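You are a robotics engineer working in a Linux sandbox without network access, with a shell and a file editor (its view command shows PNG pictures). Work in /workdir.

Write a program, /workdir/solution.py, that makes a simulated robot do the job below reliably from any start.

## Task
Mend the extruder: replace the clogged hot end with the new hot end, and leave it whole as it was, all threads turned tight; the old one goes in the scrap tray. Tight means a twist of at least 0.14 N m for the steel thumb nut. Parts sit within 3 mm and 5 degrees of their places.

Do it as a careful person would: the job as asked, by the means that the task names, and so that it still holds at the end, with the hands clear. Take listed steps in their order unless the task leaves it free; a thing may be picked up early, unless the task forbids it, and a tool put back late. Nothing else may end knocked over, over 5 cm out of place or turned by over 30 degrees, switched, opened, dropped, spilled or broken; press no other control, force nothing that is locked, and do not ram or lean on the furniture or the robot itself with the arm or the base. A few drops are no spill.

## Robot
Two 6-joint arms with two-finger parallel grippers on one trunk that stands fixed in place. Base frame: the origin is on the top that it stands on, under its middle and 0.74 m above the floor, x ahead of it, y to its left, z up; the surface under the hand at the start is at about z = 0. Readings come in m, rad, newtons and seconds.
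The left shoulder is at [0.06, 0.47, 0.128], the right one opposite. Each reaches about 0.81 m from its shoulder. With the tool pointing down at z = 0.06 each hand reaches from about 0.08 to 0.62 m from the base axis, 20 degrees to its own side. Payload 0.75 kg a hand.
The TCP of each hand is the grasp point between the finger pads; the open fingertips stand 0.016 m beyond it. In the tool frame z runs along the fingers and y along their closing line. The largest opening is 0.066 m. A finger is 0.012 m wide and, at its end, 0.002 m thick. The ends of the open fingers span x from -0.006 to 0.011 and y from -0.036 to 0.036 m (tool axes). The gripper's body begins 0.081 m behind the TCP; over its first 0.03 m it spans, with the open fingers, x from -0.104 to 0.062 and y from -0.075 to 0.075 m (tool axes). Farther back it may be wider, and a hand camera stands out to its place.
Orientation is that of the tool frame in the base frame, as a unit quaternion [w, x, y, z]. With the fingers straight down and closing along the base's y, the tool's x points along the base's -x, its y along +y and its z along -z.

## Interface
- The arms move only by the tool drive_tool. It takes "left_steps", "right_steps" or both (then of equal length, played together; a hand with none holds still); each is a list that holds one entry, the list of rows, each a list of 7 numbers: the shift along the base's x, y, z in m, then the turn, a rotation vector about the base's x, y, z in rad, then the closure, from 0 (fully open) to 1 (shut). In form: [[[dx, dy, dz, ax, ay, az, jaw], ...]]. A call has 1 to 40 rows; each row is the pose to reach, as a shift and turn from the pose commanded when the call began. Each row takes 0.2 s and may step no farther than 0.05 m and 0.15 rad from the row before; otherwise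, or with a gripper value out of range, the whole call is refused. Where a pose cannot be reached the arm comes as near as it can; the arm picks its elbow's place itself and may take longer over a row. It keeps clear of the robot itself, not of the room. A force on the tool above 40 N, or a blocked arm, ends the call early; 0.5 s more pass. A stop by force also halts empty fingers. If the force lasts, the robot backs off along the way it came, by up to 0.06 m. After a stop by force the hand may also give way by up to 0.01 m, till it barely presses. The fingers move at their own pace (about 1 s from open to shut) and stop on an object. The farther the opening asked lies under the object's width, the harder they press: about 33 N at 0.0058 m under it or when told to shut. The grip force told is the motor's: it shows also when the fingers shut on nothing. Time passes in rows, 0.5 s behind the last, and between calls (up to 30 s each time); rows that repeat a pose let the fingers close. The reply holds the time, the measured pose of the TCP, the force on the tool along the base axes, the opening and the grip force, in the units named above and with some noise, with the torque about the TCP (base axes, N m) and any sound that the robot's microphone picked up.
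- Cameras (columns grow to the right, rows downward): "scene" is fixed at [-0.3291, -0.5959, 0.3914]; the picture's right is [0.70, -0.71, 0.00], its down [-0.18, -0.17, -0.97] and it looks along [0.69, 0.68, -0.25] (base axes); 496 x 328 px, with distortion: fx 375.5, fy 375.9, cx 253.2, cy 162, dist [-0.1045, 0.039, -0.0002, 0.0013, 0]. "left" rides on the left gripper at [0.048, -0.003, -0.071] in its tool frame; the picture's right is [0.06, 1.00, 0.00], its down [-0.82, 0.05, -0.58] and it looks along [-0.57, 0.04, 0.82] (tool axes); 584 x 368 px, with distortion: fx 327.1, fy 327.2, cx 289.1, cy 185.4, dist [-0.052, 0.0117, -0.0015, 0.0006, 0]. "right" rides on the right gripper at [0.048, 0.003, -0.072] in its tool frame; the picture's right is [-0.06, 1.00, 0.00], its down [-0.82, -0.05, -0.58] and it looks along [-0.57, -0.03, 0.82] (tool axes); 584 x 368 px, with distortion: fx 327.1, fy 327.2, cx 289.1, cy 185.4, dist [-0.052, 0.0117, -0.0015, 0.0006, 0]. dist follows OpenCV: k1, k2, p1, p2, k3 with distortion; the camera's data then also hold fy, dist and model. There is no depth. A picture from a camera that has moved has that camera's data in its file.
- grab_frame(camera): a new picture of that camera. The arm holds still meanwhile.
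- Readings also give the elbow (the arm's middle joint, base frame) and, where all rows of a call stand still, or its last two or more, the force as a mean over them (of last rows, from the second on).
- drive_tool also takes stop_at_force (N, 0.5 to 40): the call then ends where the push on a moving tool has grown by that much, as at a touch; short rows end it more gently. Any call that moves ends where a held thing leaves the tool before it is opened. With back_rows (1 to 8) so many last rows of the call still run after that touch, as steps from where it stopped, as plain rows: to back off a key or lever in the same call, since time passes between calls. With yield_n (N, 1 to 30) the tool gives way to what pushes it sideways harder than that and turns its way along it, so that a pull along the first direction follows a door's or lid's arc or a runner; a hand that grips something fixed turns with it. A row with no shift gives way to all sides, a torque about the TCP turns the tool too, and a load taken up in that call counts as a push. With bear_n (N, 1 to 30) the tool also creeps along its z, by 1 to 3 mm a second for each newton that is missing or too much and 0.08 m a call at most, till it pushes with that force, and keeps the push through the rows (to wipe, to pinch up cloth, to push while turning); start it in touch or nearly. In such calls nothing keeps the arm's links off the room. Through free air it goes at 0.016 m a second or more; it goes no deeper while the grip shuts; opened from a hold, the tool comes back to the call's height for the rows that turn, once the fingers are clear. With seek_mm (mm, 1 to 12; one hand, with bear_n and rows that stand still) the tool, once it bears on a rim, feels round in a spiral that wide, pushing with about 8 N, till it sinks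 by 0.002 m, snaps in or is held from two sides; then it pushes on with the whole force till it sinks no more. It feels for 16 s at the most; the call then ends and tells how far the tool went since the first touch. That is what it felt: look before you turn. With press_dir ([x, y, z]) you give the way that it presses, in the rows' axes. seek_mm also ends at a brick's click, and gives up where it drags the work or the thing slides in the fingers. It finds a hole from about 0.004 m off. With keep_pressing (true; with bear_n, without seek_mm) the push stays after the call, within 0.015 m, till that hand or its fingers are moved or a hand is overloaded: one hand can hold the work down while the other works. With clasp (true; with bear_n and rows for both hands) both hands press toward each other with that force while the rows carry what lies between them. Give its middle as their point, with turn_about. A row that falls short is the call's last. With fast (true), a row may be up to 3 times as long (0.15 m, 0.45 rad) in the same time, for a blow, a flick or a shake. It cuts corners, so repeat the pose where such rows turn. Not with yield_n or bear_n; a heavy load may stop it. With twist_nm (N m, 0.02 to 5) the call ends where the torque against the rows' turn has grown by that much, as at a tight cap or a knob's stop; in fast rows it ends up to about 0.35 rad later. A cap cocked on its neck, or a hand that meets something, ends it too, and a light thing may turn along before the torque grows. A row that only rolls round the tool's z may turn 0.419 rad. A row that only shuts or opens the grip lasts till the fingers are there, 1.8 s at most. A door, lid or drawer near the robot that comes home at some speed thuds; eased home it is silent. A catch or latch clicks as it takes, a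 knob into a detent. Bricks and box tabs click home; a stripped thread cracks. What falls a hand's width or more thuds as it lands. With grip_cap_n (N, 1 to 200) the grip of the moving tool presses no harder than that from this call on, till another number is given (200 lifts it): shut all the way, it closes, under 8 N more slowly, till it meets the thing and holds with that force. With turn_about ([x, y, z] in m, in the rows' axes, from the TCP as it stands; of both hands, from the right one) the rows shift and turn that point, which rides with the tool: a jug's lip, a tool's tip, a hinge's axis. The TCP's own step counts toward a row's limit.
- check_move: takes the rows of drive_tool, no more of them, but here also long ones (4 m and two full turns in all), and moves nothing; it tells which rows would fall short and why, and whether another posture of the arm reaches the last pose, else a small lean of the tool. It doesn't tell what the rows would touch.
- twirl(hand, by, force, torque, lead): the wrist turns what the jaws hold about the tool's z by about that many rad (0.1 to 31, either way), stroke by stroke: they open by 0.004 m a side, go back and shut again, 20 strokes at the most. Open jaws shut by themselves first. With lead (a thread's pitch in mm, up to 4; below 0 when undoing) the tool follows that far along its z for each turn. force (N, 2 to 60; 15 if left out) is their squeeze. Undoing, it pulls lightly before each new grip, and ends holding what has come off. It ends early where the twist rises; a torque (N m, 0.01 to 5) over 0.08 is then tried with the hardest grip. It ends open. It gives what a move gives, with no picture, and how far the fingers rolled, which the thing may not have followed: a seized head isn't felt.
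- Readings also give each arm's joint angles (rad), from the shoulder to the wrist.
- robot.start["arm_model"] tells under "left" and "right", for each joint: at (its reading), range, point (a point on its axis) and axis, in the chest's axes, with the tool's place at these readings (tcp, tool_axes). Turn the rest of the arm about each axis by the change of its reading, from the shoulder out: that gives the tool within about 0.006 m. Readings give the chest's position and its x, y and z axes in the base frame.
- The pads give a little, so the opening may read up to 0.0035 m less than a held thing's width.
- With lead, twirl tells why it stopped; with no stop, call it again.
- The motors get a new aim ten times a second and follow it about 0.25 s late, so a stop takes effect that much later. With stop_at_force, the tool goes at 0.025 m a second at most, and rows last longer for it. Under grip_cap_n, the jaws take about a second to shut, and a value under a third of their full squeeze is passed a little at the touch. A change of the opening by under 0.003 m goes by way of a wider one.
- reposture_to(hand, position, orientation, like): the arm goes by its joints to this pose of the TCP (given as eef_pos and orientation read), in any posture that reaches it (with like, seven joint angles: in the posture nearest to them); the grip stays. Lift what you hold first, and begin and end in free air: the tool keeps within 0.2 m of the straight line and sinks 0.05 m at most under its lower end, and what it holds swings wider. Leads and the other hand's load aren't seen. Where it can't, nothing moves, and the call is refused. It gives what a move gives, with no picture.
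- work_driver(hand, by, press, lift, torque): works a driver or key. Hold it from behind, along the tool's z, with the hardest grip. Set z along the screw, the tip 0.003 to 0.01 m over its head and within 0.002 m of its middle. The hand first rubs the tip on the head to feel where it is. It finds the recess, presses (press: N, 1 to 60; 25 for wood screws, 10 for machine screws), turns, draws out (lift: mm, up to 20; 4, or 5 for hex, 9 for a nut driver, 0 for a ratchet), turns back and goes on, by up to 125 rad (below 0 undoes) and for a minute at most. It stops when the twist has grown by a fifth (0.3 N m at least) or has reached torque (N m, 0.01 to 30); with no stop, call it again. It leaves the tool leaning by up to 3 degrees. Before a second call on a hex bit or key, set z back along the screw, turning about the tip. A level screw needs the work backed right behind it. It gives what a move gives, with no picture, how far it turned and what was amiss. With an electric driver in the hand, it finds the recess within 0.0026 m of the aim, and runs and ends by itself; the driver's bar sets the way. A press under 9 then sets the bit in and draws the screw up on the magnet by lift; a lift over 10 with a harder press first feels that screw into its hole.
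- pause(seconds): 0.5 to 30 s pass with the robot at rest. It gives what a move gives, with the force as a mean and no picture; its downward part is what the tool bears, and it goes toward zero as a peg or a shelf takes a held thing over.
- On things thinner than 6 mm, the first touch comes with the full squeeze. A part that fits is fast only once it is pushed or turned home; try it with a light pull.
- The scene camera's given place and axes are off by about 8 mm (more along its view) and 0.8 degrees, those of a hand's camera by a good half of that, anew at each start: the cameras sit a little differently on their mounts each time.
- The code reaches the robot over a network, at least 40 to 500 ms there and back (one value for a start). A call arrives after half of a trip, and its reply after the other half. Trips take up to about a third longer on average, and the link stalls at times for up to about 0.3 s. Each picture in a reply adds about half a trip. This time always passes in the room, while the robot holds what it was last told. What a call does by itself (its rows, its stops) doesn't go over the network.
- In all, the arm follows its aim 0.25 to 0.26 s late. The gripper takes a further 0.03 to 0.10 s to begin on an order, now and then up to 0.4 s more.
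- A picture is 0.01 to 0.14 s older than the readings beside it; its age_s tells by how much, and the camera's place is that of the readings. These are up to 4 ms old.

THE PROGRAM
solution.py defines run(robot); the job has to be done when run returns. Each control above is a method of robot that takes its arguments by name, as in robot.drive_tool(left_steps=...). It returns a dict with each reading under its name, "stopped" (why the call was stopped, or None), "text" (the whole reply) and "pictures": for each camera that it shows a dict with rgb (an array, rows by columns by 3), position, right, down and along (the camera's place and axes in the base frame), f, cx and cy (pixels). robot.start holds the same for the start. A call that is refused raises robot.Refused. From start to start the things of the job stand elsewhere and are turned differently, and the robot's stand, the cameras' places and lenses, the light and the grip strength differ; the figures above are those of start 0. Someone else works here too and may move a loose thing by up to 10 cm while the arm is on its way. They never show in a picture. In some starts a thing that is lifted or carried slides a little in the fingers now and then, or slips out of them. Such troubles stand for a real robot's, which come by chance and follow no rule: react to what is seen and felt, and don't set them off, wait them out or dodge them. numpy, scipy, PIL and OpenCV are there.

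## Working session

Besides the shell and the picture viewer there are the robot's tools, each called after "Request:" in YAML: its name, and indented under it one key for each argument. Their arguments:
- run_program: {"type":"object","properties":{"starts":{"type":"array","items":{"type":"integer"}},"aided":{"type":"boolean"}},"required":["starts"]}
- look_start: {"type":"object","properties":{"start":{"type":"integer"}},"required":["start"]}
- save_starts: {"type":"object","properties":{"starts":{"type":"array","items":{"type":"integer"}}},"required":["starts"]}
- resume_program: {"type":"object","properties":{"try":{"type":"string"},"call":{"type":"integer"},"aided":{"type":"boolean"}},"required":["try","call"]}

Start 0 reads:
time: 0.0
left_eef_pos: [0.281, 0.0652, 0.2907]
left_orientation: [-0.004, 0.003, 1.0, 0.007]
left_force: [-1.0, -0.2, -0.2]
left_ft_torque: [0.03, 0.04, -0.01]
left_gripper_width: 0.066
left_gripper_force: 0.1
left_joint angles: [1.072, 0.478, 0.0, 0.668, 0.0, 2.012, 1.065]
left_elbow: [0.152, 0.302, 0.367]
right_eef_pos: [0.2785, -0.2179, 0.2923]
right_orientation: [-0.004, -0.003, 1.0, -0.004]
right_force: [-0.2, 0.3, 0.1]
right_ft_torque: [0.02, 0.01, -0.02]
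right_gripper_width: 0.066
right_gripper_force: 0.1
right_joint angles: [0.855, -0.058, 0.0, 1.422, 0.002, 1.789, 0.852]
right_elbow: [0.088, -0.438, 0.4311]
chest position: [-0.0001, -0.0001, 0.1279]
chest axes: [[1.0, 0.0, 0.0], [0.0, 1.0, 0.0], [0.0, 0.0, 1.0]]
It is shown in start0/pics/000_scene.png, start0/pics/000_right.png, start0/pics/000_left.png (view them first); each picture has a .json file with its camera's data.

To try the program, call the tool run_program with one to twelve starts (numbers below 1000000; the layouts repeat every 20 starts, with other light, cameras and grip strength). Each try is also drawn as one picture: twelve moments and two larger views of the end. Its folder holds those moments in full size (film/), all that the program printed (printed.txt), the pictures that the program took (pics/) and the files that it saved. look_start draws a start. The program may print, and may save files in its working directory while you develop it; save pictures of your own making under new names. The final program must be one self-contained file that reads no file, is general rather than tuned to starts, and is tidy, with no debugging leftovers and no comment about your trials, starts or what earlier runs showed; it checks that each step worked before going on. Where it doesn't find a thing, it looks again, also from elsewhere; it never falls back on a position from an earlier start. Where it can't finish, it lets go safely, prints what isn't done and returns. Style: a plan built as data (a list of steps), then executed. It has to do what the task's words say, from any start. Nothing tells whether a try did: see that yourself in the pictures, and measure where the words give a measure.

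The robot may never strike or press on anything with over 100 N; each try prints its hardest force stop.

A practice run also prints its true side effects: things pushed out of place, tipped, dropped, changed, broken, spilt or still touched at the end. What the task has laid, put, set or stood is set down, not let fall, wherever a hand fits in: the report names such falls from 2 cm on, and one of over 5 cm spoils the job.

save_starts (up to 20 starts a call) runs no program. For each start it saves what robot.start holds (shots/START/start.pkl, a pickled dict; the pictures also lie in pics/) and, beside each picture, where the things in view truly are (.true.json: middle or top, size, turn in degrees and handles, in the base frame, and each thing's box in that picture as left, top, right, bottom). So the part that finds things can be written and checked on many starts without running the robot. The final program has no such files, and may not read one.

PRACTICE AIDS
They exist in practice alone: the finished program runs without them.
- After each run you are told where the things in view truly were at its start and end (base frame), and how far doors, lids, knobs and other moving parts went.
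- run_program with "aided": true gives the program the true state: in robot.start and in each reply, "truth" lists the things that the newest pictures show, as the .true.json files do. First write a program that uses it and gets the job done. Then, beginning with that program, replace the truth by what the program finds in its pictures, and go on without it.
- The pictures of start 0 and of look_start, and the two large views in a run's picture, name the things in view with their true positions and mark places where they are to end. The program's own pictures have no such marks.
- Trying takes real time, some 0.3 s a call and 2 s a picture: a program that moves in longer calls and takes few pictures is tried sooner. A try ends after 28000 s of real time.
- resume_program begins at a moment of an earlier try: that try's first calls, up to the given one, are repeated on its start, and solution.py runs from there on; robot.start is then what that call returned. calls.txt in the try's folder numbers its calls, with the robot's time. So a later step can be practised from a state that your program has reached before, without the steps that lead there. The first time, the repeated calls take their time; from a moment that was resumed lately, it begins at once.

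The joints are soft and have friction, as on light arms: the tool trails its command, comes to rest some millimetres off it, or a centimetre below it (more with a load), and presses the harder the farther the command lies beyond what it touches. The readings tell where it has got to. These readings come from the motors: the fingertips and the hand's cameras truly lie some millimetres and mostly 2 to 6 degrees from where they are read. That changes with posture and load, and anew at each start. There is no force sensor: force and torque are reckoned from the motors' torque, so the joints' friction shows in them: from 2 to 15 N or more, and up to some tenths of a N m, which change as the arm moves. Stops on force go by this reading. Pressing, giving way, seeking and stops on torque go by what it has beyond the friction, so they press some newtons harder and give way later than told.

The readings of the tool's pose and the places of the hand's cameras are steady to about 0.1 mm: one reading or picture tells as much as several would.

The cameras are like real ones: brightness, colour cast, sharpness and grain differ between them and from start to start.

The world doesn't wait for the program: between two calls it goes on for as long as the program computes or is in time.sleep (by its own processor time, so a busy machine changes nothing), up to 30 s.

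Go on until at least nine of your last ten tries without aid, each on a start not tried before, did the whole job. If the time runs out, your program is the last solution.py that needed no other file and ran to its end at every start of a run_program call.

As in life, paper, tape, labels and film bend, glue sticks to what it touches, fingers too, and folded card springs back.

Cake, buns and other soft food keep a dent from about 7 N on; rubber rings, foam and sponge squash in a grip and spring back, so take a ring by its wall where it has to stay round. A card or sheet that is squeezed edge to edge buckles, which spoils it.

```bash
cd /workdir; ls -laR . | head -60; for f in start0/pics/*.json; do echo $f; cat $f; echo; done; nproc; free -g; python3 -c "import sys, numpy, scipy, cv2; print(sys.version, numpy.__version__, scipy.__version__, cv2.__version__)"
```

```text
.:
total 16
drwxr-xr-x  4 agent agent 4096 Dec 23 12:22 .
drwxr-xr-x 22 root  root  4096 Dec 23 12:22 ..
drwxr-xr-x  2 agent agent 4096 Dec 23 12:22 pics
drwxr-xr-x  3 agent agent 4096 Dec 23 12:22 start0

./pics:
total 8
drwxr-xr-x 2 agent agent 4096 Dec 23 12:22 .
drwxr-xr-x 4 agent agent 4096 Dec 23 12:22 ..

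./start0:
total 12
drwxr-xr-x 3 agent agent 4096 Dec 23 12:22 .
drwxr-xr-x 4 agent agent 4096 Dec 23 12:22 ..
drwxr-xr-x 2 agent agent 4096 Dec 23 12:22 pics

./start0/pics:
total 904
drwxr-xr-x 2 agent agent   4096 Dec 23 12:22 .
drwxr-xr-x 3 agent agent   4096 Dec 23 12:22 ..
-rw-r--r-- 1 agent agent    276 Jan  1  1970 000_left.json
-rw-r--r-- 1 agent agent 321122 Jan  1  1970 000_left.png
-rw-r--r-- 1 agent agent    277 Jan  1  1970 000_right.json
-rw-r--r-- 1 agent agent 322749 Jan  1  1970 000_right.png
-rw-r--r-- 1 agent agent    277 Jan  1  1970 000_scene.json
-rw-r--r-- 1 agent agent 256641 Jan  1  1970 000_scene.png
start0/pics/000_left.json
{"position": [0.2351, 0.0623, 0.3622], "right": [-0.0552, 0.9984, 0.0158], "down": [0.8213, 0.0364, 0.5693], "along": [0.5678, 0.0444, -0.8219], "f": 327.1, "cx": 289.1, "cy": 185.4, "fy": 327.2, "dist": [-0.052, 0.0117, -0.0015, 0.0006, 0], "model": "radial", "age_s": 0.032}
start0/pics/000_right.json
{"position": [0.2318, -0.2152, 0.3649], "right": [0.0543, 0.9985, -0.0083], "down": [0.8216, -0.04, 0.5686], "along": [0.5675, -0.0376, -0.8226], "f": 327.1, "cx": 289.1, "cy": 185.4, "fy": 327.2, "dist": [-0.052, 0.0117, -0.0015, 0.0006, 0], "model": "radial", "age_s": 0.046}
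start0/pics/000_scene.json
{"position": [-0.3291, -0.5959, 0.3914], "right": [0.7039, -0.7103, 0.0], "down": [-0.1757, -0.1741, -0.9689], "along": [0.6882, 0.682, -0.2474], "f": 375.5, "cx": 253.2, "cy": 162.0, "fy": 375.9, "dist": [-0.1045, 0.039, -0.0002, 0.0013, 0], "model": "radial", "age_s": 0.058}
2
               total        used        free      shared  buff/cache   available
Mem:               3           0           3           0           0           3
Swap:              0           0           0
3.13.15 (main, Aug  5 2026, 12:25:43) [GCC 15.3.0] 2.3.5 1.16.1 4.12.0
```

View /workdir/start0/pics/000_scene.png

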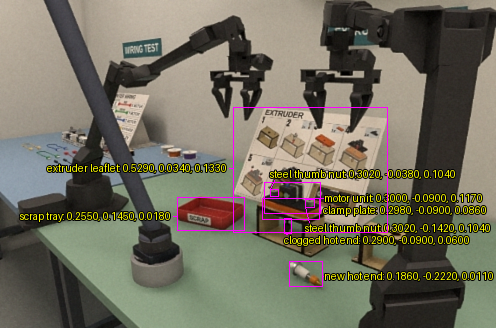

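View /workdir/start0/pics/000_right.png

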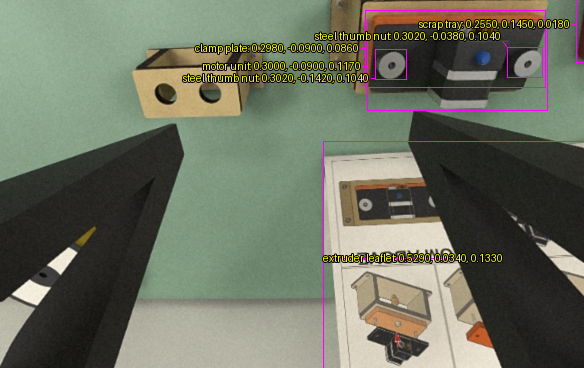

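View /workdir/start0/pics/000_left.png

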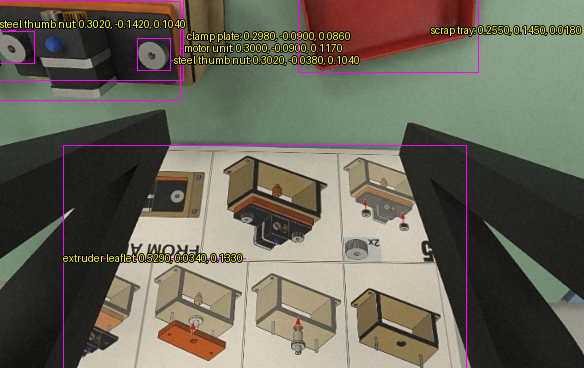

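Request:
save_starts:
  starts: [0,1,2,3,4,5,6,7,8,9,10,11,12,13,14,15,16,17,18,19]

```text
shots/0: start.pkl, pics/000_scene.true.json, pics/000_right.true.json, pics/000_left.true.json
shots/1: start.pkl, pics/000_scene.true.json, pics/000_right.true.json, pics/000_left.true.json
shots/2: start.pkl, pics/000_scene.true.json, pics/000_right.true.json, pics/000_left.true.json
shots/3: start.pkl, pics/000_scene.true.json, pics/000_right.true.json, pics/000_left.true.json
shots/4: start.pkl, pics/000_scene.true.json, pics/000_right.true.json, pics/000_left.true.json
shots/5: start.pkl, pics/000_scene.true.json, pics/000_right.true.json, pics/000_left.true.json
shots/6: start.pkl, pics/000_scene.true.json, pics/000_right.true.json, pics/000_left.true.json
shots/7: start.pkl, pics/000_scene.true.json, pics/000_right.true.json, pics/000_left.true.json
shots/8: start.pkl, pics/000_scene.true.json, pics/000_right.true.json, pics/000_left.true.json
shots/9: start.pkl, pics/000_scene.true.json, pics/000_right.true.json, pics/000_left.true.json
shots/10: start.pkl, pics/000_scene.true.json, pics/000_right.true.json, pics/000_left.true.json
shots/11: start.pkl, pics/000_scene.true.json, pics/000_right.true.json, pics/000_left.true.json
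shots/12: start.pkl, pics/000_scene.true.json, pics/000_right.true.json, pics/000_left.true.json
shots/13: start.pkl, pics/000_scene.true.json, pics/000_right.true.json, pics/000_left.true.json
shots/14: start.pkl, pics/000_scene.true.json, pics/000_right.true.json, pics/000_left.true.json
shots/15: start.pkl, pics/000_scene.true.json, pics/000_right.true.json, pics/000_left.true.json
shots/16: start.pkl, pics/000_scene.true.json, pics/000_right.true.json, pics/000_left.true.json
shots/17: start.pkl, pics/000_scene.true.json, pics/000_right.true.json, pics/000_left.true.json
shots/18: start.pkl, pics/000_scene.true.json, pics/000_right.true.json, pics/000_left.true.json
shots/19: start.pkl, pics/000_scene.true.json, pics/000_right.true.json, pics/000_left.true.json
```

Request:
look_start:
  start: 1

```text
time: 0.0
left_eef_pos: [0.307, 0.176, 0.2917]
left_orientation: [-0.004, 0.002, 1.0, 0.006]
left_force: [-0.6, 0.0, 0.6]
left_ft_torque: [0.0, 0.04, 0.0]
left_gripper_width: 0.0661
left_gripper_force: 0.0
left_joint angles: [0.873, 0.122, 0.0, 1.203, -0.002, 1.831, 0.867]
left_elbow: [0.122, 0.3969, 0.418]
right_eef_pos: [0.2754, -0.0853, 0.2913]
right_orientation: [-0.005, -0.003, 1.0, -0.006]
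right_force: [-0.3, 1.2, -0.5]
right_ft_torque: [-0.02, -0.01, 0.0]
right_gripper_width: 0.0661
right_gripper_force: 0.2
right_joint angles: [1.059, 0.365, 0.0, 0.852, 0.003, 1.941, 1.054]
right_elbow: [0.1401, -0.3281, 0.3869]
chest position: [-0.0001, 0.0001, 0.128]
chest axes: [[1.0, -0.0002, 0.0], [0.0002, 1.0, 0.0], [0.0, 0.0, 1.0]]
pictures: runs/002_start1/pics/000_scene.png, runs/002_start1/pics/000_right.png, runs/002_start1/pics/000_left.png
```

```bash
cd /workdir; ls shots/0 shots/0/pics; cat shots/0/pics/000_scene.true.json; echo; python3 -c "
import pickle
d=pickle.load(open('shots/0/start.pkl','rb'))
for k,v in d.items():
    if k=='pictures':
        for c,p in v.items(): print(c,{a:(b if a!='rgb' else b.shape) for a,b in p.items()})
    else: print(k,repr(v))
"
```

```text
shots/0:
pics
start.pkl

shots/0/pics:
000_left.json
000_left.png
000_left.true.json
000_right.json
000_right.png
000_right.true.json
000_scene.json
000_scene.png
000_scene.true.json
{"time_s": 0.0, "things": [{"name": "new hot end", "centre": [0.186, -0.222, 0.011], "size": [0.028, 0.028, 0.079], "yaw": 174.0, "tilt": 83, "foot_top_z": [-0.009, 0.032], "box": [289, 261, 322, 286]}, {"name": "clamp plate", "centre": [0.298, -0.09, 0.086], "size": [0.128, 0.054, 0.012], "yaw": -90.0, "tilt": 0, "foot_top_z": [0.08, 0.092], "box": [262, 198, 319, 219]}, {"name": "motor unit", "centre": [0.3, -0.09, 0.117], "size": [0.128, 0.054, 0.05], "yaw": -90.0, "tilt": 0, "foot_top_z": [0.092, 0.142], "box": [264, 182, 320, 213]}, {"name": "steel thumb nut", "centre": [0.302, -0.038, 0.104], "size": [0.02, 0.02, 0.012], "yaw": -90.0, "tilt": 0, "foot_top_z": [0.098, 0.11], "box": [270, 189, 278, 196]}, {"name": "steel thumb nut", "centre": [0.302, -0.142, 0.104], "size": [0.02, 0.02, 0.012], "yaw":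 -90.0, "tilt": 0, "foot_top_z": [0.098, 0.11], "box": [305, 199, 314, 207]}, {"name": "clogged hot end", "centre": [0.29, -0.09, 0.06], "size": [0.028, 0.028, 0.079], "yaw": -90.0, "tilt": 0, "foot_top_z": [0.02, 0.099], "box": [284, 218, 291, 233]}, {"name": "scrap tray", "centre": [0.255, 0.145, 0.018], "size": [0.15, 0.11, 0.035], "yaw": -72.0, "tilt": 0, "foot_top_z": [0.0, 0.035], "box": [177, 197, 244, 230]}, {"name": "extruder leaflet", "centre": [0.529, 0.034, 0.133], "size": [0.42, 0.193, 0.265], "yaw": -88.0, "tilt": 0, "foot_top_z": [0.0, 0.265], "box": [233, 107, 387, 232]}]}
stopped None
text 'time: 0.0\nleft_eef_pos: [0.281, 0.0652, 0.2907]\nleft_orientation: [-0.004, 0.003, 1.0, 0.007]\nleft_force: [-1.0, -0.2, -0.2]\nleft_ft_torque: [0.03, 0.04, -0.01]\nleft_gripper_width: 0.066\nleft_gripper_force: 0.1\nleft_joint angles: [1.072, 0.478, 0.0, 0.668, 0.0, 2.012, 1.065]\nleft_elbow: [0.152, 0.302, 0.367]\nright_eef_pos: [0.2785, -0.2179, 0.2923]\nright_orientation: [-0.004, -0.003, 1.0, -0.004]\nright_force: [-0.2, 0.3, 0.1]\nright_ft_torque: [0.02, 0.01, -0.02]\nright_gripper_width: 0.066\nright_gripper_force: 0.1\nright_joint angles: [0.855, -0.058, 0.0, 1.422, 0.002, 1.789, 0.852]\nright_elbow: [0.088, -0.438, 0.4311]\nchest position: [-0.0001, -0.0001, 0.1279]\nchest axes: [[1.0, 0.0, 0.0], [0.0, 1.0, 0.0], [0.0, 0.0, 1.0]]'
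time 0.0
left_eef_pos [0.281, 0.0652, 0.2907]
left_orientation [-0.004, 0.003, 1.0, 0.007]
left_force [-1.0, -0.2, -0.2]
left_ft_torque [0.03, 0.04, -0.01]
left_gripper_width 0.066
left_gripper_force 0.1
left_joint angles [1.072, 0.478, 0.0, 0.668, 0.0, 2.012, 1.065]
left_elbow [0.152, 0.302, 0.367]
right_eef_pos [0.2785, -0.2179, 0.2923]
right_orientation [-0.004, -0.003, 1.0, -0.004]
right_force [-0.2, 0.3, 0.1]
right_ft_torque [0.02, 0.01, -0.02]
right_gripper_width 0.066
right_gripper_force 0.1
right_joint angles [0.855, -0.058, 0.0, 1.422, 0.002, 1.789, 0.852]
right_elbow [0.088, -0.438, 0.4311]
chest position [-0.0001, -0.0001, 0.1279]
chest axes [[1.0, 0.0, 0.0], [0.0, 1.0, 0.0], [0.0, 0.0, 1.0]]
scene {'position': array([-0.3291, -0.5959,  0.3914]), 'right': array([ 0.7039, -0.7103,  0.    ]), 'down': array([-0.1757, -0.1741, -0.9689]), 'along': array([ 0.6882,  0.682 , -0.2474]), 'f': 375.5, 'cx': 253.2, 'cy': 162.0, 'fy': 375.9, 'dist': array([-0.1045,  0.039 , -0.0002,  0.0013,  0.    ]), 'model': 'radial', 'age_s': 0.058, 'rgb': (328, 496, 3)}
right {'position': array([ 0.2318, -0.2152,  0.3649]), 'right': array([ 0.0543,  0.9985, -0.0083]), 'down': array([ 0.8216, -0.04  ,  0.5686]), 'along': array([ 0.5675, -0.0376, -0.8226]), 'f': 327.1, 'cx': 289.1, 'cy': 185.4, 'fy': 327.2, 'dist': array([-0.052 ,  0.0117, -0.0015,  0.0006,  0.    ]), 'model': 'radial', 'age_s': 0.046, 'rgb': (368, 584, 3)}
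left {'position': array([0.2351, 0.0623, 0.3622]), 'right': array([-0.0552,  0.9984,  0.0158]), 'down': array([0.8213, 0.0364, 0.5693]), 'along': array([ 0.5678,  0.0444, -0.8219]), 'f': 327.1, 'cx': 289.1, 'cy': 185.4, 'fy': 327.2, 'dist': array([-0.052 ,  0.0117, -0.0015,  0.0006,  0.    ]), 'model': 'radial', 'age_s': 0.032, 'rgb': (368, 584, 3)}
arm_model {'left': {'at': [1.07076, 0.47839, 0.0, 0.66794, 0.00087, 2.01202, 1.06413], 'range': [[-3.05433, 3.05433], [-1.81514, 1.22173], [0.0, 0.0], [0.03491, 3.10669], [-3.05433, 3.05433], [-1.8326, 2.19911], [-3.05433, 3.05433]], 'point': [[0.06, 0.47, -0.048], [0.06, 0.47, 0.0], [0.06, 0.47, 0.0], [0.1516, 0.3024, 0.2389], [0.2389, 0.1425, 0.3213], [0.2826, 0.0625, 0.3625], [0.2817, 0.064, 0.2578]], 'axis': [[0.0, 0.0, -1.0], [0.8776, 0.4794, 0.0], [0.0, 0.0, 0.0], [0.8776, 0.4794, 0.0], [-0.4369, 0.7997, -0.4119], [0.8778, 0.4791, -0.0007], [0.0087, -0.0143, 0.9999]], 'slides': [False, False, False, False, False, False, False], 'tcp': [0.281, 0.0653, 0.1628], 'tool_axes': [[-1.0, 0.0061, 0.008], [0.0062, 0.9999, 0.0143], [-0.0079, 0.0143, -0.9999]]}, 'right': {'at': [0.85608, -0.0569, 0.0, 1.42244, 0.0014, 1.78861, 0.85102], 'range': [[-3.05433, 3.05433], [-1.81514, 1.22173], [0.0, 0.0], [0.03491, 3.10669], [-3.05433, 3.05433], [-1.8326, 2.19911], [-3.05433, 3.05433]], 'point': [[0.06, -0.47, -0.048], [0.06, -0.47, 0.0], [0.06, -0.47, 0.0], [0.0878, -0.438, 0.3029], [0.2161, -0.2901, 0.3437], [0.2803, -0.2162, 0.3641], [0.2793, -0.2171, 0.2593]], 'axis': [[0.0, 0.0, 1.0], [-0.7552, 0.6554, 0.0], [0.0, 0.0, 0.0], [-0.7552, 0.6554, 0.0], [0.6417, 0.7394, 0.2038], [-0.7554, 0.6552, 0.0013], [-0.0093, -0.0087, -0.9999]], 'slides': [False, False, False, False, False, False, False], 'tcp': [0.2785, -0.2179, 0.1643], 'tool_axes':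 [[-1.0, -0.0045, 0.0085], [-0.0046, 1.0, -0.0087], [-0.0085, -0.0087, -0.9999]]}}
```

```bash
cd /workdir; python3 -c "
import json
for s in range(20):
    d=json.load(open(f'shots/{s}/pics/000_scene.true.json'))
    print(s, json.dumps(d)[:1500])
" | head -c 9000
```

```text
0 {"time_s": 0.0, "things": [{"name": "new hot end", "centre": [0.186, -0.222, 0.011], "size": [0.028, 0.028, 0.079], "yaw": 174.0, "tilt": 83, "foot_top_z": [-0.009, 0.032], "box": [289, 261, 322, 286]}, {"name": "clamp plate", "centre": [0.298, -0.09, 0.086], "size": [0.128, 0.054, 0.012], "yaw": -90.0, "tilt": 0, "foot_top_z": [0.08, 0.092], "box": [262, 198, 319, 219]}, {"name": "motor unit", "centre": [0.3, -0.09, 0.117], "size": [0.128, 0.054, 0.05], "yaw": -90.0, "tilt": 0, "foot_top_z": [0.092, 0.142], "box": [264, 182, 320, 213]}, {"name": "steel thumb nut", "centre": [0.302, -0.038, 0.104], "size": [0.02, 0.02, 0.012], "yaw": -90.0, "tilt": 0, "foot_top_z": [0.098, 0.11], "box": [270, 189, 278, 196]}, {"name": "steel thumb nut", "centre": [0.302, -0.142, 0.104], "size": [0.02, 0.02, 0.012], "yaw": -90.0, "tilt": 0, "foot_top_z": [0.098, 0.11], "box": [305, 199, 314, 207]}, {"name": "clogged hot end", "centre": [0.29, -0.09, 0.06], "size": [0.028, 0.028, 0.079], "yaw": -90.0, "tilt": 0, "foot_top_z": [0.02, 0.099], "box": [284, 218, 291, 233]}, {"name": "scrap tray", "centre": [0.255, 0.145, 0.018], "size": [0.15, 0.11, 0.035], "yaw": -72.0, "tilt": 0, "foot_top_z": [0.0, 0.035], "box": [177, 197, 244, 230]}, {"name": "extruder leaflet", "centre": [0.529, 0.034, 0.133], "size": [0.42, 0.193, 0.265], "yaw": -88.0, "tilt": 0, "foot_top_z": [0.0, 0.265], "box": [233, 107, 387, 232]}]}
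1 {"time_s": 0.0, "things": [{"name": "new hot end", "centre": [0.295, -0.062, 0.011], "size": [0.028, 0.028, 0.079], "yaw": 35.0, "tilt": 83, "foot_top_z": [-0.009, 0.032], "box": [317, 251, 350, 265]}, {"name": "clamp plate", "centre": [0.198, 0.01, 0.086], "size": [0.128, 0.054, 0.012], "yaw": -90.0, "tilt": 0, "foot_top_z": [0.08, 0.092], "box": [249, 229, 313, 257]}, {"name": "motor unit", "centre": [0.2, 0.01, 0.117], "size": [0.128, 0.054, 0.05], "yaw": -90.0, "tilt": 0, "foot_top_z": [0.092, 0.142], "box": [250, 210, 313, 251]}, {"name": "steel thumb nut", "centre": [0.202, 0.062, 0.104], "size": [0.02, 0.02, 0.012], "yaw": -90.0, "tilt": 0, "foot_top_z": [0.098, 0.11], "box": [257, 216, 266, 225]}, {"name": "steel thumb nut", "centre": [0.202, -0.042, 0.104], "size": [0.02, 0.02, 0.012], "yaw": -90.0, "tilt": 0, "foot_top_z": [0.098, 0.11], "box": [298, 233, 308, 243]}, {"name": "clogged hot end", "centre": [0.19, 0.01, 0.06], "size": [0.028, 0.028, 0.079], "yaw": -90.0, "tilt": 0, "foot_top_z": [0.02, 0.099], "box": [274, 255, 282, 266]}, {"name": "extruder leaflet", "centre": [0.49, -0.042, 0.133], "size": [0.42, 0.193, 0.265], "yaw": -98.0, "tilt": 0, "foot_top_z": [0.0, 0.265], "box": [279, 110, 464, 278]}, {"name": "scrap tray", "centre": [0.221, 0.286, 0.018], "size": [0.15, 0.11, 0.035], "yaw": -116.0, "tilt": 0, "foot_top_z": [0.0, 0.035], "box": [191, 196, 227, 238]}]}
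2 {"time_s": 0.0, "things": [{"name": "new hot end", "centre": [0.145, -0.151, 0.011], "size": [0.028, 0.028, 0.079], "yaw": -96.0, "tilt": 83, "foot_top_z": [-0.011, 0.034], "box": [273, 172, 282, 183]}, {"name": "clamp plate", "centre": [0.148, -0.04, 0.086], "size": [0.128, 0.054, 0.012], "yaw": -90.0, "tilt": 0, "foot_top_z": [0.08, 0.092], "box": [224, 164, 269, 189]}, {"name": "motor unit", "centre": [0.15, -0.04, 0.117], "size": [0.128, 0.054, 0.05], "yaw": -90.0, "tilt": 0, "foot_top_z": [0.092, 0.142], "box": [224, 152, 267, 186]}, {"name": "steel thumb nut", "centre": [0.152, 0.012, 0.104], "size": [0.02, 0.02, 0.012], "yaw": -90.0, "tilt": 0, "foot_top_z": [0.098, 0.11], "box": [228, 172, 236, 179]}, {"name": "steel thumb nut", "centre": [0.152, -0.092, 0.104], "size": [0.02, 0.02, 0.012], "yaw": -90.0, "tilt": 0, "foot_top_z": [0.098, 0.11], "box": [255, 155, 262, 162]}, {"name": "scrap", "top": [0.157, 0.249, 0.004], "size": [0.144, 0.104], "yaw": -90.0}, {"name": "extruder leaflet", "centre": [0.433, -0.097, 0.133], "size": [0.42, 0.193, 0.265], "yaw": -86.0, "tilt": 0, "foot_top_z": [0.0, 0.265], "box": [132, 56, 258, 193]}, {"name": "scrap tray", "centre": [0.157, 0.249, 0.018], "size": [0.15, 0.11, 0.035], "yaw": -90.0, "tilt": 0, "foot_top_z": [0.0, 0.035], "box": [126, 216, 201, 281]}]}
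3 {"time_s": 0.0, "things": [{"name": "new hot end", "centre": [0.104, -0.216, 0.011], "size": [0.028, 0.028, 0.079], "yaw": 137.0, "tilt": 83, "foot_top_z": [-0.009, 0.032], "box": [265, 257, 277, 286]}, {"name": "clamp plate", "centre": [0.148, -0.09, 0.086], "size": [0.128, 0.054, 0.012], "yaw": -90.0, "tilt": 0, "foot_top_z": [0.08, 0.092], "box": [239, 202, 280, 238]}, {"name": "motor unit", "centre": [0.15, -0.09, 0.117], "size": [0.128, 0.054, 0.05], "yaw": -90.0, "tilt": 0, "foot_top_z": [0.092, 0.142], "box": [240, 194, 280, 236]}, {"name": "steel thumb nut", "centre": [0.152, -0.038, 0.104], "size": [0.02, 0.02, 0.012], "yaw": -90.0, "tilt": 0, "foot_top_z": [0.098, 0.11], "box": [246, 195, 253, 202]}, {"name": "steel thumb nut", "centre": [0.152, -0.142, 0.104], "size": [0.02, 0.02, 0.012], "yaw": -90.0, "tilt": 0, "foot_top_z": [0.098, 0.11], "box": [267, 221, 274, 230]}, {"name": "scrap", "top": [0.275, 0.15, 0.004], "size": [0.144, 0.104], "yaw": -89.0}, {"name": "extruder leaflet", "centre": [0.34, -0.22, 0.133], "size": [0.42, 0.193, 0.265], "yaw": -90.0, "tilt": 0, "foot_top_z": [0.0, 0.265], "box": [270, 120, 443, 305]}, {"name": "yellow filament spool", "centre": [0.45, -0.59, 0.03], "size": [0.2, 0.19, 0.06], "yaw": -65.0, "tilt": 0, "foot_top_z": [0.0, 0.06], "box": [423, 270, 513, 334]}, {"name": "purple wire reel", "centre": [0.48, 0.75, 0.015], "size": [0.066, 0.063, 0.03], "yaw": 10.0, "tilt": 0, "foot_top_z": [0.0, 0.03], "box": [214, 59, 229, 72]}, {"
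4 {"time_s": 0.0, "things": [{"name": "new hot end", "centre": [0.121, 0.032, 0.011], "size": [0.028, 0.028, 0.079], "yaw": 64.0, "tilt": 83, "foot_top_z": [-0.009, 0.032], "box": [201, 255, 237, 271]}, {"name": "clamp plate", "centre": [0.248, 0.01, 0.086], "size": [0.128, 0.054, 0.012], "yaw": -90.0, "tilt": 0, "foot_top_z": [0.08, 0.092], "box": [243, 214, 297, 235]}, {"name": "motor unit", "centre": [0.25, 0.01, 0.117], "size": [0.128, 0.054, 0.05], "yaw": -90.0, "tilt": 0, "foot_top_z": [0.092, 0.142], "box": [245, 198, 298, 229]}, {"name": "steel thumb nut", "centre": [0.252, 0.062, 0.104], "size": [0.02, 0.02, 0.012], "yaw": -90.0, "tilt": 0, "foot_top_z": [0.098, 0.11], "box": [251, 205, 258, 212]}, {"name": "steel thumb nut", "centre": [0.252, -0.042, 0.104], "size": [0.02, 0.02, 0.012], "yaw": -90.0, "tilt": 0, "foot_top_z": [0.098, 0.11], "box": [282, 216, 292, 224]}, {"name": "clogged hot end", "centre": [0.24, 0.01, 0.06], "size": [0.028, 0.028, 0.079], "yaw": -90.0, "tilt": 0, "foot_top_z": [0.02, 0.099], "box": [263, 235, 270, 250]}, {"name": "scrap tray", "centre": [0.237, 0.282, 0.018], "size": [0.15, 0.11, 0.035], "yaw": -94.0, "tilt": 0, "foot_top_z": [0.0, 0.035], "box": [172, 204, 230, 237]}, {"name": "extruder leaflet", "centre": [0.508, -0.059, 0.133], "size": [0.42, 0.193, 0.265], "yaw": -92.0, "tilt": 0, "foot_top_z": [0.0, 0.265], "box": [282, 128, 459, 278]}]}
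5 {"time_s": 0.0, "things": [{"name": "new hot end", "centre": [0.258, 0.034, 0.011], "size": [0.028, 0.028, 0.079], "yaw": -88.0, "tilt": 83, "foot_top_z": [-0.009, 0.032], "box": [238, 216, 260, 227]}, {"name": "clamp plate", "centre": [0.148, 0.06, 0.086], "size": [0.128, 0.054, 0.012], "yaw": -90.0, "tilt": 0, "foot_top_z": [0.08, 0.092], "box": [194, 200, 232, 227]}, {"name": "motor unit", "centre": [0.15, 0.06, 0.117], "size": [0.128, 0.054, 0.05], "yaw": -90.0, "tilt": 0, "foot_top_z": [0.092, 0.142], "box": [196, 192, 232, 224]}, {"name": "steel thumb nut", "centre": [0.152, 0.008, 0.104], "size": [0.02, 0.02, 0.012], "yaw": -90.0, "tilt": 0, "foot_top_z": [0.098, 0.11], "box": [218, 211, 226, 218]}, {"name": "scrap", "top": [0.078, 0.26, 0.004], "size": [0.144, 0.104], "yaw": -55.0}, {"name": "extruder leaflet", "centre": [0.425, 0.163, 0.133], "size": [0.42, 0.193, 0.265], "yaw": -88.0, "tilt": 0, "foot_top_z": [0.0, 0.265], "box": [214, 95, 330, 223]}, {"name": "yellow filament spool", "centre": [0.45, -0.44, 0.03], "size": [0.2, 0.19, 0.06], "yaw": -65.0, "tilt": 0, "foot_top_z": [0.0, 0.06], "box": [376, 249, 467, 331]}, {"name": "scrap tray", "centre": [0.078, 0.26, 0.018], "size": [0.15, 0.11, 0.035], "yaw": -55.0, "tilt": 0, "foot_top_z": [0.0, 0.035], "box": [138, 185, 193, 221]}]}
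6 {"time_s": 0.0, "things": [{"name": "new hot end", "centre": [0.121, 0.001, 0.011], "size": [0.028, 0.028, 0.079], "yaw": 78.0, "tilt": 83, "foot_top_z": [-0.009, 0.032], "box": [240, 214, 264, 232]}, {"name": "clamp plate", "centre": [0.248, -0.09, 0.086], "size": [0.128, 0.054, 0.012], "yaw": -90.0, "tilt": 0, "foot_top_z": [0.08, 0.092], "box": [210, 166, 252, 186]}, {"name": "motor unit", "centre": [0.25, -0.09, 0.117], "size": [0.128, 0.054, 0.05], "yaw": -90.0, "tilt": 0, "foot_top_z": [0.092, 0.142], "box": [210, 155, 251, 181]}, {"name": "steel thumb nut", "centre": [0.252, -0.038, 0.104], "size": [Traceback (most recent call last):
  File "<string>", line 5, in <module>
    print(s, json.dumps(d)[:1500])
    ~~~~~^^^^^^^^^^^^^^^^^^^^^^^^^
BrokenPipeError: [Errno 32] Broken pipe
```

```bash
cd /workdir; cat > lay.py <<'E'
import json,pickle
for s in range(20):
    th={}
    for c in ['scene','left','right']:
        d=json.load(open(f'shots/{s}/pics/000_{c}.true.json'))
        for t in d['things']:
            th.setdefault(t['name'],t)
    st=pickle.load(open(f'shots/{s}/start.pkl','rb'))
    def f(n):
        t=th.get(n)
        return f"{t['centre'][:2]} {t['yaw']:.0f}" if t else None
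    print(s,'motor',f('motor unit'),'new',f('new hot end'),'tray',f('scrap tray'),'leaf',f('extruder leaflet'))
    print('    sh',st['arm_model']['left']['point'][1],st['arm_model']['right']['point'][1],st['chest position'],'L',st['left_eef_pos'],'R',st['right_eef_pos'],'cam',st['pictures']['scene']['position'], [n for n in th if n not in ['motor unit','new hot end','scrap tray','extruder leaflet','clamp plate','steel thumb nut','clogged hot end','scrap']])
E
python3 lay.py
python3 -c "
from PIL import Image
for k in range(2):
  W=Image.new('RGB',(496*3,328*4))
  for i in range(10):
    im=Image.open(f'shots/{k*10+i}/pics/000_scene.png'); W.paste(im,((i%3)*496,(i//3)*328))
  W.save(f'pics/scenes{k}.png')
"
```

```text
0 motor [0.3, -0.09] -90 new [0.186, -0.222] 174 tray [0.255, 0.145] -72 leaf [0.529, 0.034] -88
    sh [0.06, 0.47, 0.0] [0.06, -0.47, 0.0] [-0.0001, -0.0001, 0.1279] L [0.281, 0.0652, 0.2907] R [0.2785, -0.2179, 0.2923] cam [-0.3291 -0.5959  0.3914] []
1 motor [0.2, 0.01] -90 new [0.295, -0.062] 35 tray [0.221, 0.286] -116 leaf [0.49, -0.042] -98
    sh [0.06, 0.47, 0.0] [0.06, -0.47, 0.0] [-0.0001, 0.0001, 0.128] L [0.307, 0.176, 0.2917] R [0.2754, -0.0853, 0.2913] cam [-0.3812 -0.3934  0.5498] []
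2 motor [0.15, -0.04] -90 new [0.145, -0.151] -96 tray [0.157, 0.249] -90 leaf [0.433, -0.097] -86
    sh [0.06, 0.47, 0.0] [0.06, -0.47, 0.0] [-0.0001, -0.0001, 0.128] L [0.2842, 0.049, 0.2908] R [0.2964, -0.1924, 0.2924] cam [-0.3942  0.5098  0.6963] []
3 motor [0.15, -0.09] -90 new [0.104, -0.216] 137 tray [0.275, 0.15] -89 leaf [0.34, -0.22] -90
    sh [0.06, 0.47, 0.0] [0.06, -0.47, 0.0] [0.0001, -0.0001, 0.1278] L [0.3969, 0.4695, 0.2874] R [0.3297, -0.3813, 0.2933] cam [-0.1608 -0.5398  0.905 ] ['yellow filament spool', 'purple wire reel']
4 motor [0.25, 0.01] -90 new [0.121, 0.032] 64 tray [0.237, 0.282] -94 leaf [0.508, -0.059] -92
    sh [0.06, 0.47, 0.0] [0.06, -0.47, 0.0] [-0.0001, 0.0001, 0.128] L [0.2859, 0.2087, 0.2924] R [0.2799, -0.0713, 0.2909] cam [-0.335  -0.6112  0.3912] []
5 motor [0.15, 0.06] -90 new [0.258, 0.034] -88 tray [0.078, 0.26] -55 leaf [0.425, 0.163] -88
    sh [0.06, 0.47, 0.0] [0.06, -0.47, 0.0] [-0.0001, 0.0002, 0.128] L [0.2792, 0.3122, 0.3451] R [0.3008, -0.4699, 0.3252] cam [-0.2435 -0.7159  0.7758] ['yellow filament spool']
6 motor [0.25, -0.09] -90 new [0.121, 0.001] 78 tray [0.195, 0.189] -89 leaf [0.441, -0.156] -99
    sh [0.06, 0.47, 0.0] [0.06, -0.47, 0.0] [0.0001, -0.0001, 0.128] L [0.2754, 0.0865, 0.2914] R [0.3225, -0.2662, 0.2925] cam [-0.3065  0.6441  0.4514] []
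7 motor [0.2, -0.09] -90 new [0.194, -0.366] -88 tray None leaf [0.41, -0.179] -91
    sh [0.06, 0.47, 0.0] [0.06, -0.47, 0.0] [0.0002, 0.0, 0.128] L [0.3968, 0.47, 0.2867] R [0.3643, -0.4077, 0.2922] cam [-0.4101 -0.5011  0.7877] ['yellow filament spool', 'purple wire reel']
8 motor [0.15, -0.09] -90 new [-0.001, -0.178] 91 tray None leaf [0.421, -0.201] -94
    sh [0.06, 0.47, 0.0] [0.06, -0.47, 0.0] [0.0, -0.0002, 0.128] L [0.3973, 0.4706, 0.2873] R [0.2817, -0.3508, 0.2923] cam [-0.4509 -0.5522  0.7332] ['yellow filament spool', 'purple wire reel']
9 motor [0.25, -0.09] -90 new [0.32, -0.363] 3 tray None leaf [0.489, -0.059] -84
    sh [0.06, 0.47, 0.0] [0.06, -0.47, 0.0] [-0.0, 0.0001, 0.128] L [0.3971, 0.4697, 0.2876] R [0.3233, -0.2649, 0.2921] cam [-0.3394  0.6453  0.7324] ['purple wire reel']
10 motor [0.25, 0.01] -90 new [0.126, -0.01] 66 tray [0.229, 0.179] -90 leaf [0.491, -0.065] -101
    sh [0.06, 0.47, 0.0] [0.06, -0.47, 0.0] [-0.0, -0.0, 0.1281] L [0.3073, 0.1746, 0.2915] R [0.273, -0.093, 0.2905] cam [-0.3928 -0.3484  0.6493] []
11 motor [0.25, -0.04] -90 new [0.364, -0.081] -51 tray [0.195, 0.2] -96 leaf [0.541, -0.089] -80
    sh [0.06, 0.47, 0.0] [0.06, -0.47, 0.0] [-0.0, 0.0001, 0.1279] L [0.2649, 0.1146, 0.2917] R [0.3128, -0.1616, 0.2918] cam [-0.227  -0.6972  0.3986] []
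12 motor [0.25, 0.06] -90 new [0.135, 0.001] 160 tray [0.213, 0.258] -104 leaf [0.525, -0.06] -101
    sh [0.06, 0.47, 0.0] [0.06, -0.47, 0.0] [-0.0, 0.0, 0.128] L [0.3271, 0.3569, 0.3289] R [0.2853, -0.0459, 0.2908] cam [-0.3413 -0.4339  0.6207] []
13 motor [0.3, -0.09] -90 new [0.195, -0.082] -41 tray None leaf [0.476, -0.193] -84
    sh [0.06, 0.47, 0.0] [0.06, -0.47, 0.0] [-0.0, 0.0, 0.128] L [0.3969, 0.4692, 0.2863] R [0.3181, -0.2713, 0.2926] cam [-0.1154  0.0138  1.1161] []
14 motor [0.15, -0.09] -90 new [0.268, -0.172] -40 tray None leaf [0.442, 0.014] -81
    sh [0.06, 0.47, 0.0] [0.06, -0.47, 0.0] [-0.0001, -0.0, 0.1281] L [0.3969, 0.4708, 0.2868] R [0.3201, -0.2682, 0.2927] cam [-0.2362 -0.4507  0.8218] ['purple wire reel', 'yellow filament spool']
15 motor [0.25, -0.04] -90 new [0.215, -0.283] 23 tray [0.302, 0.183] -109 leaf [0.534, 0.047] -88
    sh [0.06, 0.47, 0.0] [0.06, -0.47, 0.0] [0.0001, 0.0002, 0.128] L [0.2803, 0.0684, 0.2905] R [0.3128, -0.1635, 0.2915] cam [-0.2827 -0.6178  0.4829] []
16 motor [0.3, -0.09] -90 new [0.178, -0.029] 43 tray [0.43, 0.168] -101 leaf [0.488, -0.217] -102
    sh [0.06, 0.47, 0.0] [0.06, -0.47, 0.0] [-0.0, 0.0001, 0.128] L [0.2794, 0.0732, 0.291] R [0.3041, -0.1799, 0.2918] cam [-0.3837 -0.5185  0.5461] []
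17 motor [0.15, -0.04] -90 new [0.234, -0.056] -17 tray [0.185, 0.178] -98 leaf [0.398, -0.028] -89
    sh [0.06, 0.47, 0.0] [0.06, -0.47, 0.0] [-0.0, 0.0, 0.1281] L [0.2773, 0.0803, 0.2909] R [0.2974, -0.1908, 0.3177] cam [-0.2706 -0.6362  0.3793] []
18 motor [0.25, 0.06] -90 new [0.215, -0.166] -28 tray [0.307, 0.351] -71 leaf [0.55, 0.03] -92
    sh [0.06, 0.47, 0.0] [0.06, -0.47, 0.0] [0.0001, -0.0001, 0.1281] L [0.2997, 0.1885, 0.3125] R [0.3008, -0.4698, 0.3251] cam [-0.1776 -0.5677  0.8903] ['yellow filament spool']
19 motor [0.3, -0.09] -90 new [0.4, -0.137] 103 tray [0.412, 0.184] -100 leaf [0.59, -0.133] -92
    sh [0.06, 0.47, 0.0] [0.06, -0.47, 0.0] [0.0001, -0.0001, 0.1279] L [0.2757, 0.0838, 0.2911] R [0.3118, -0.1658, 0.2917] cam [-0.319  -0.557   0.4015] []
```

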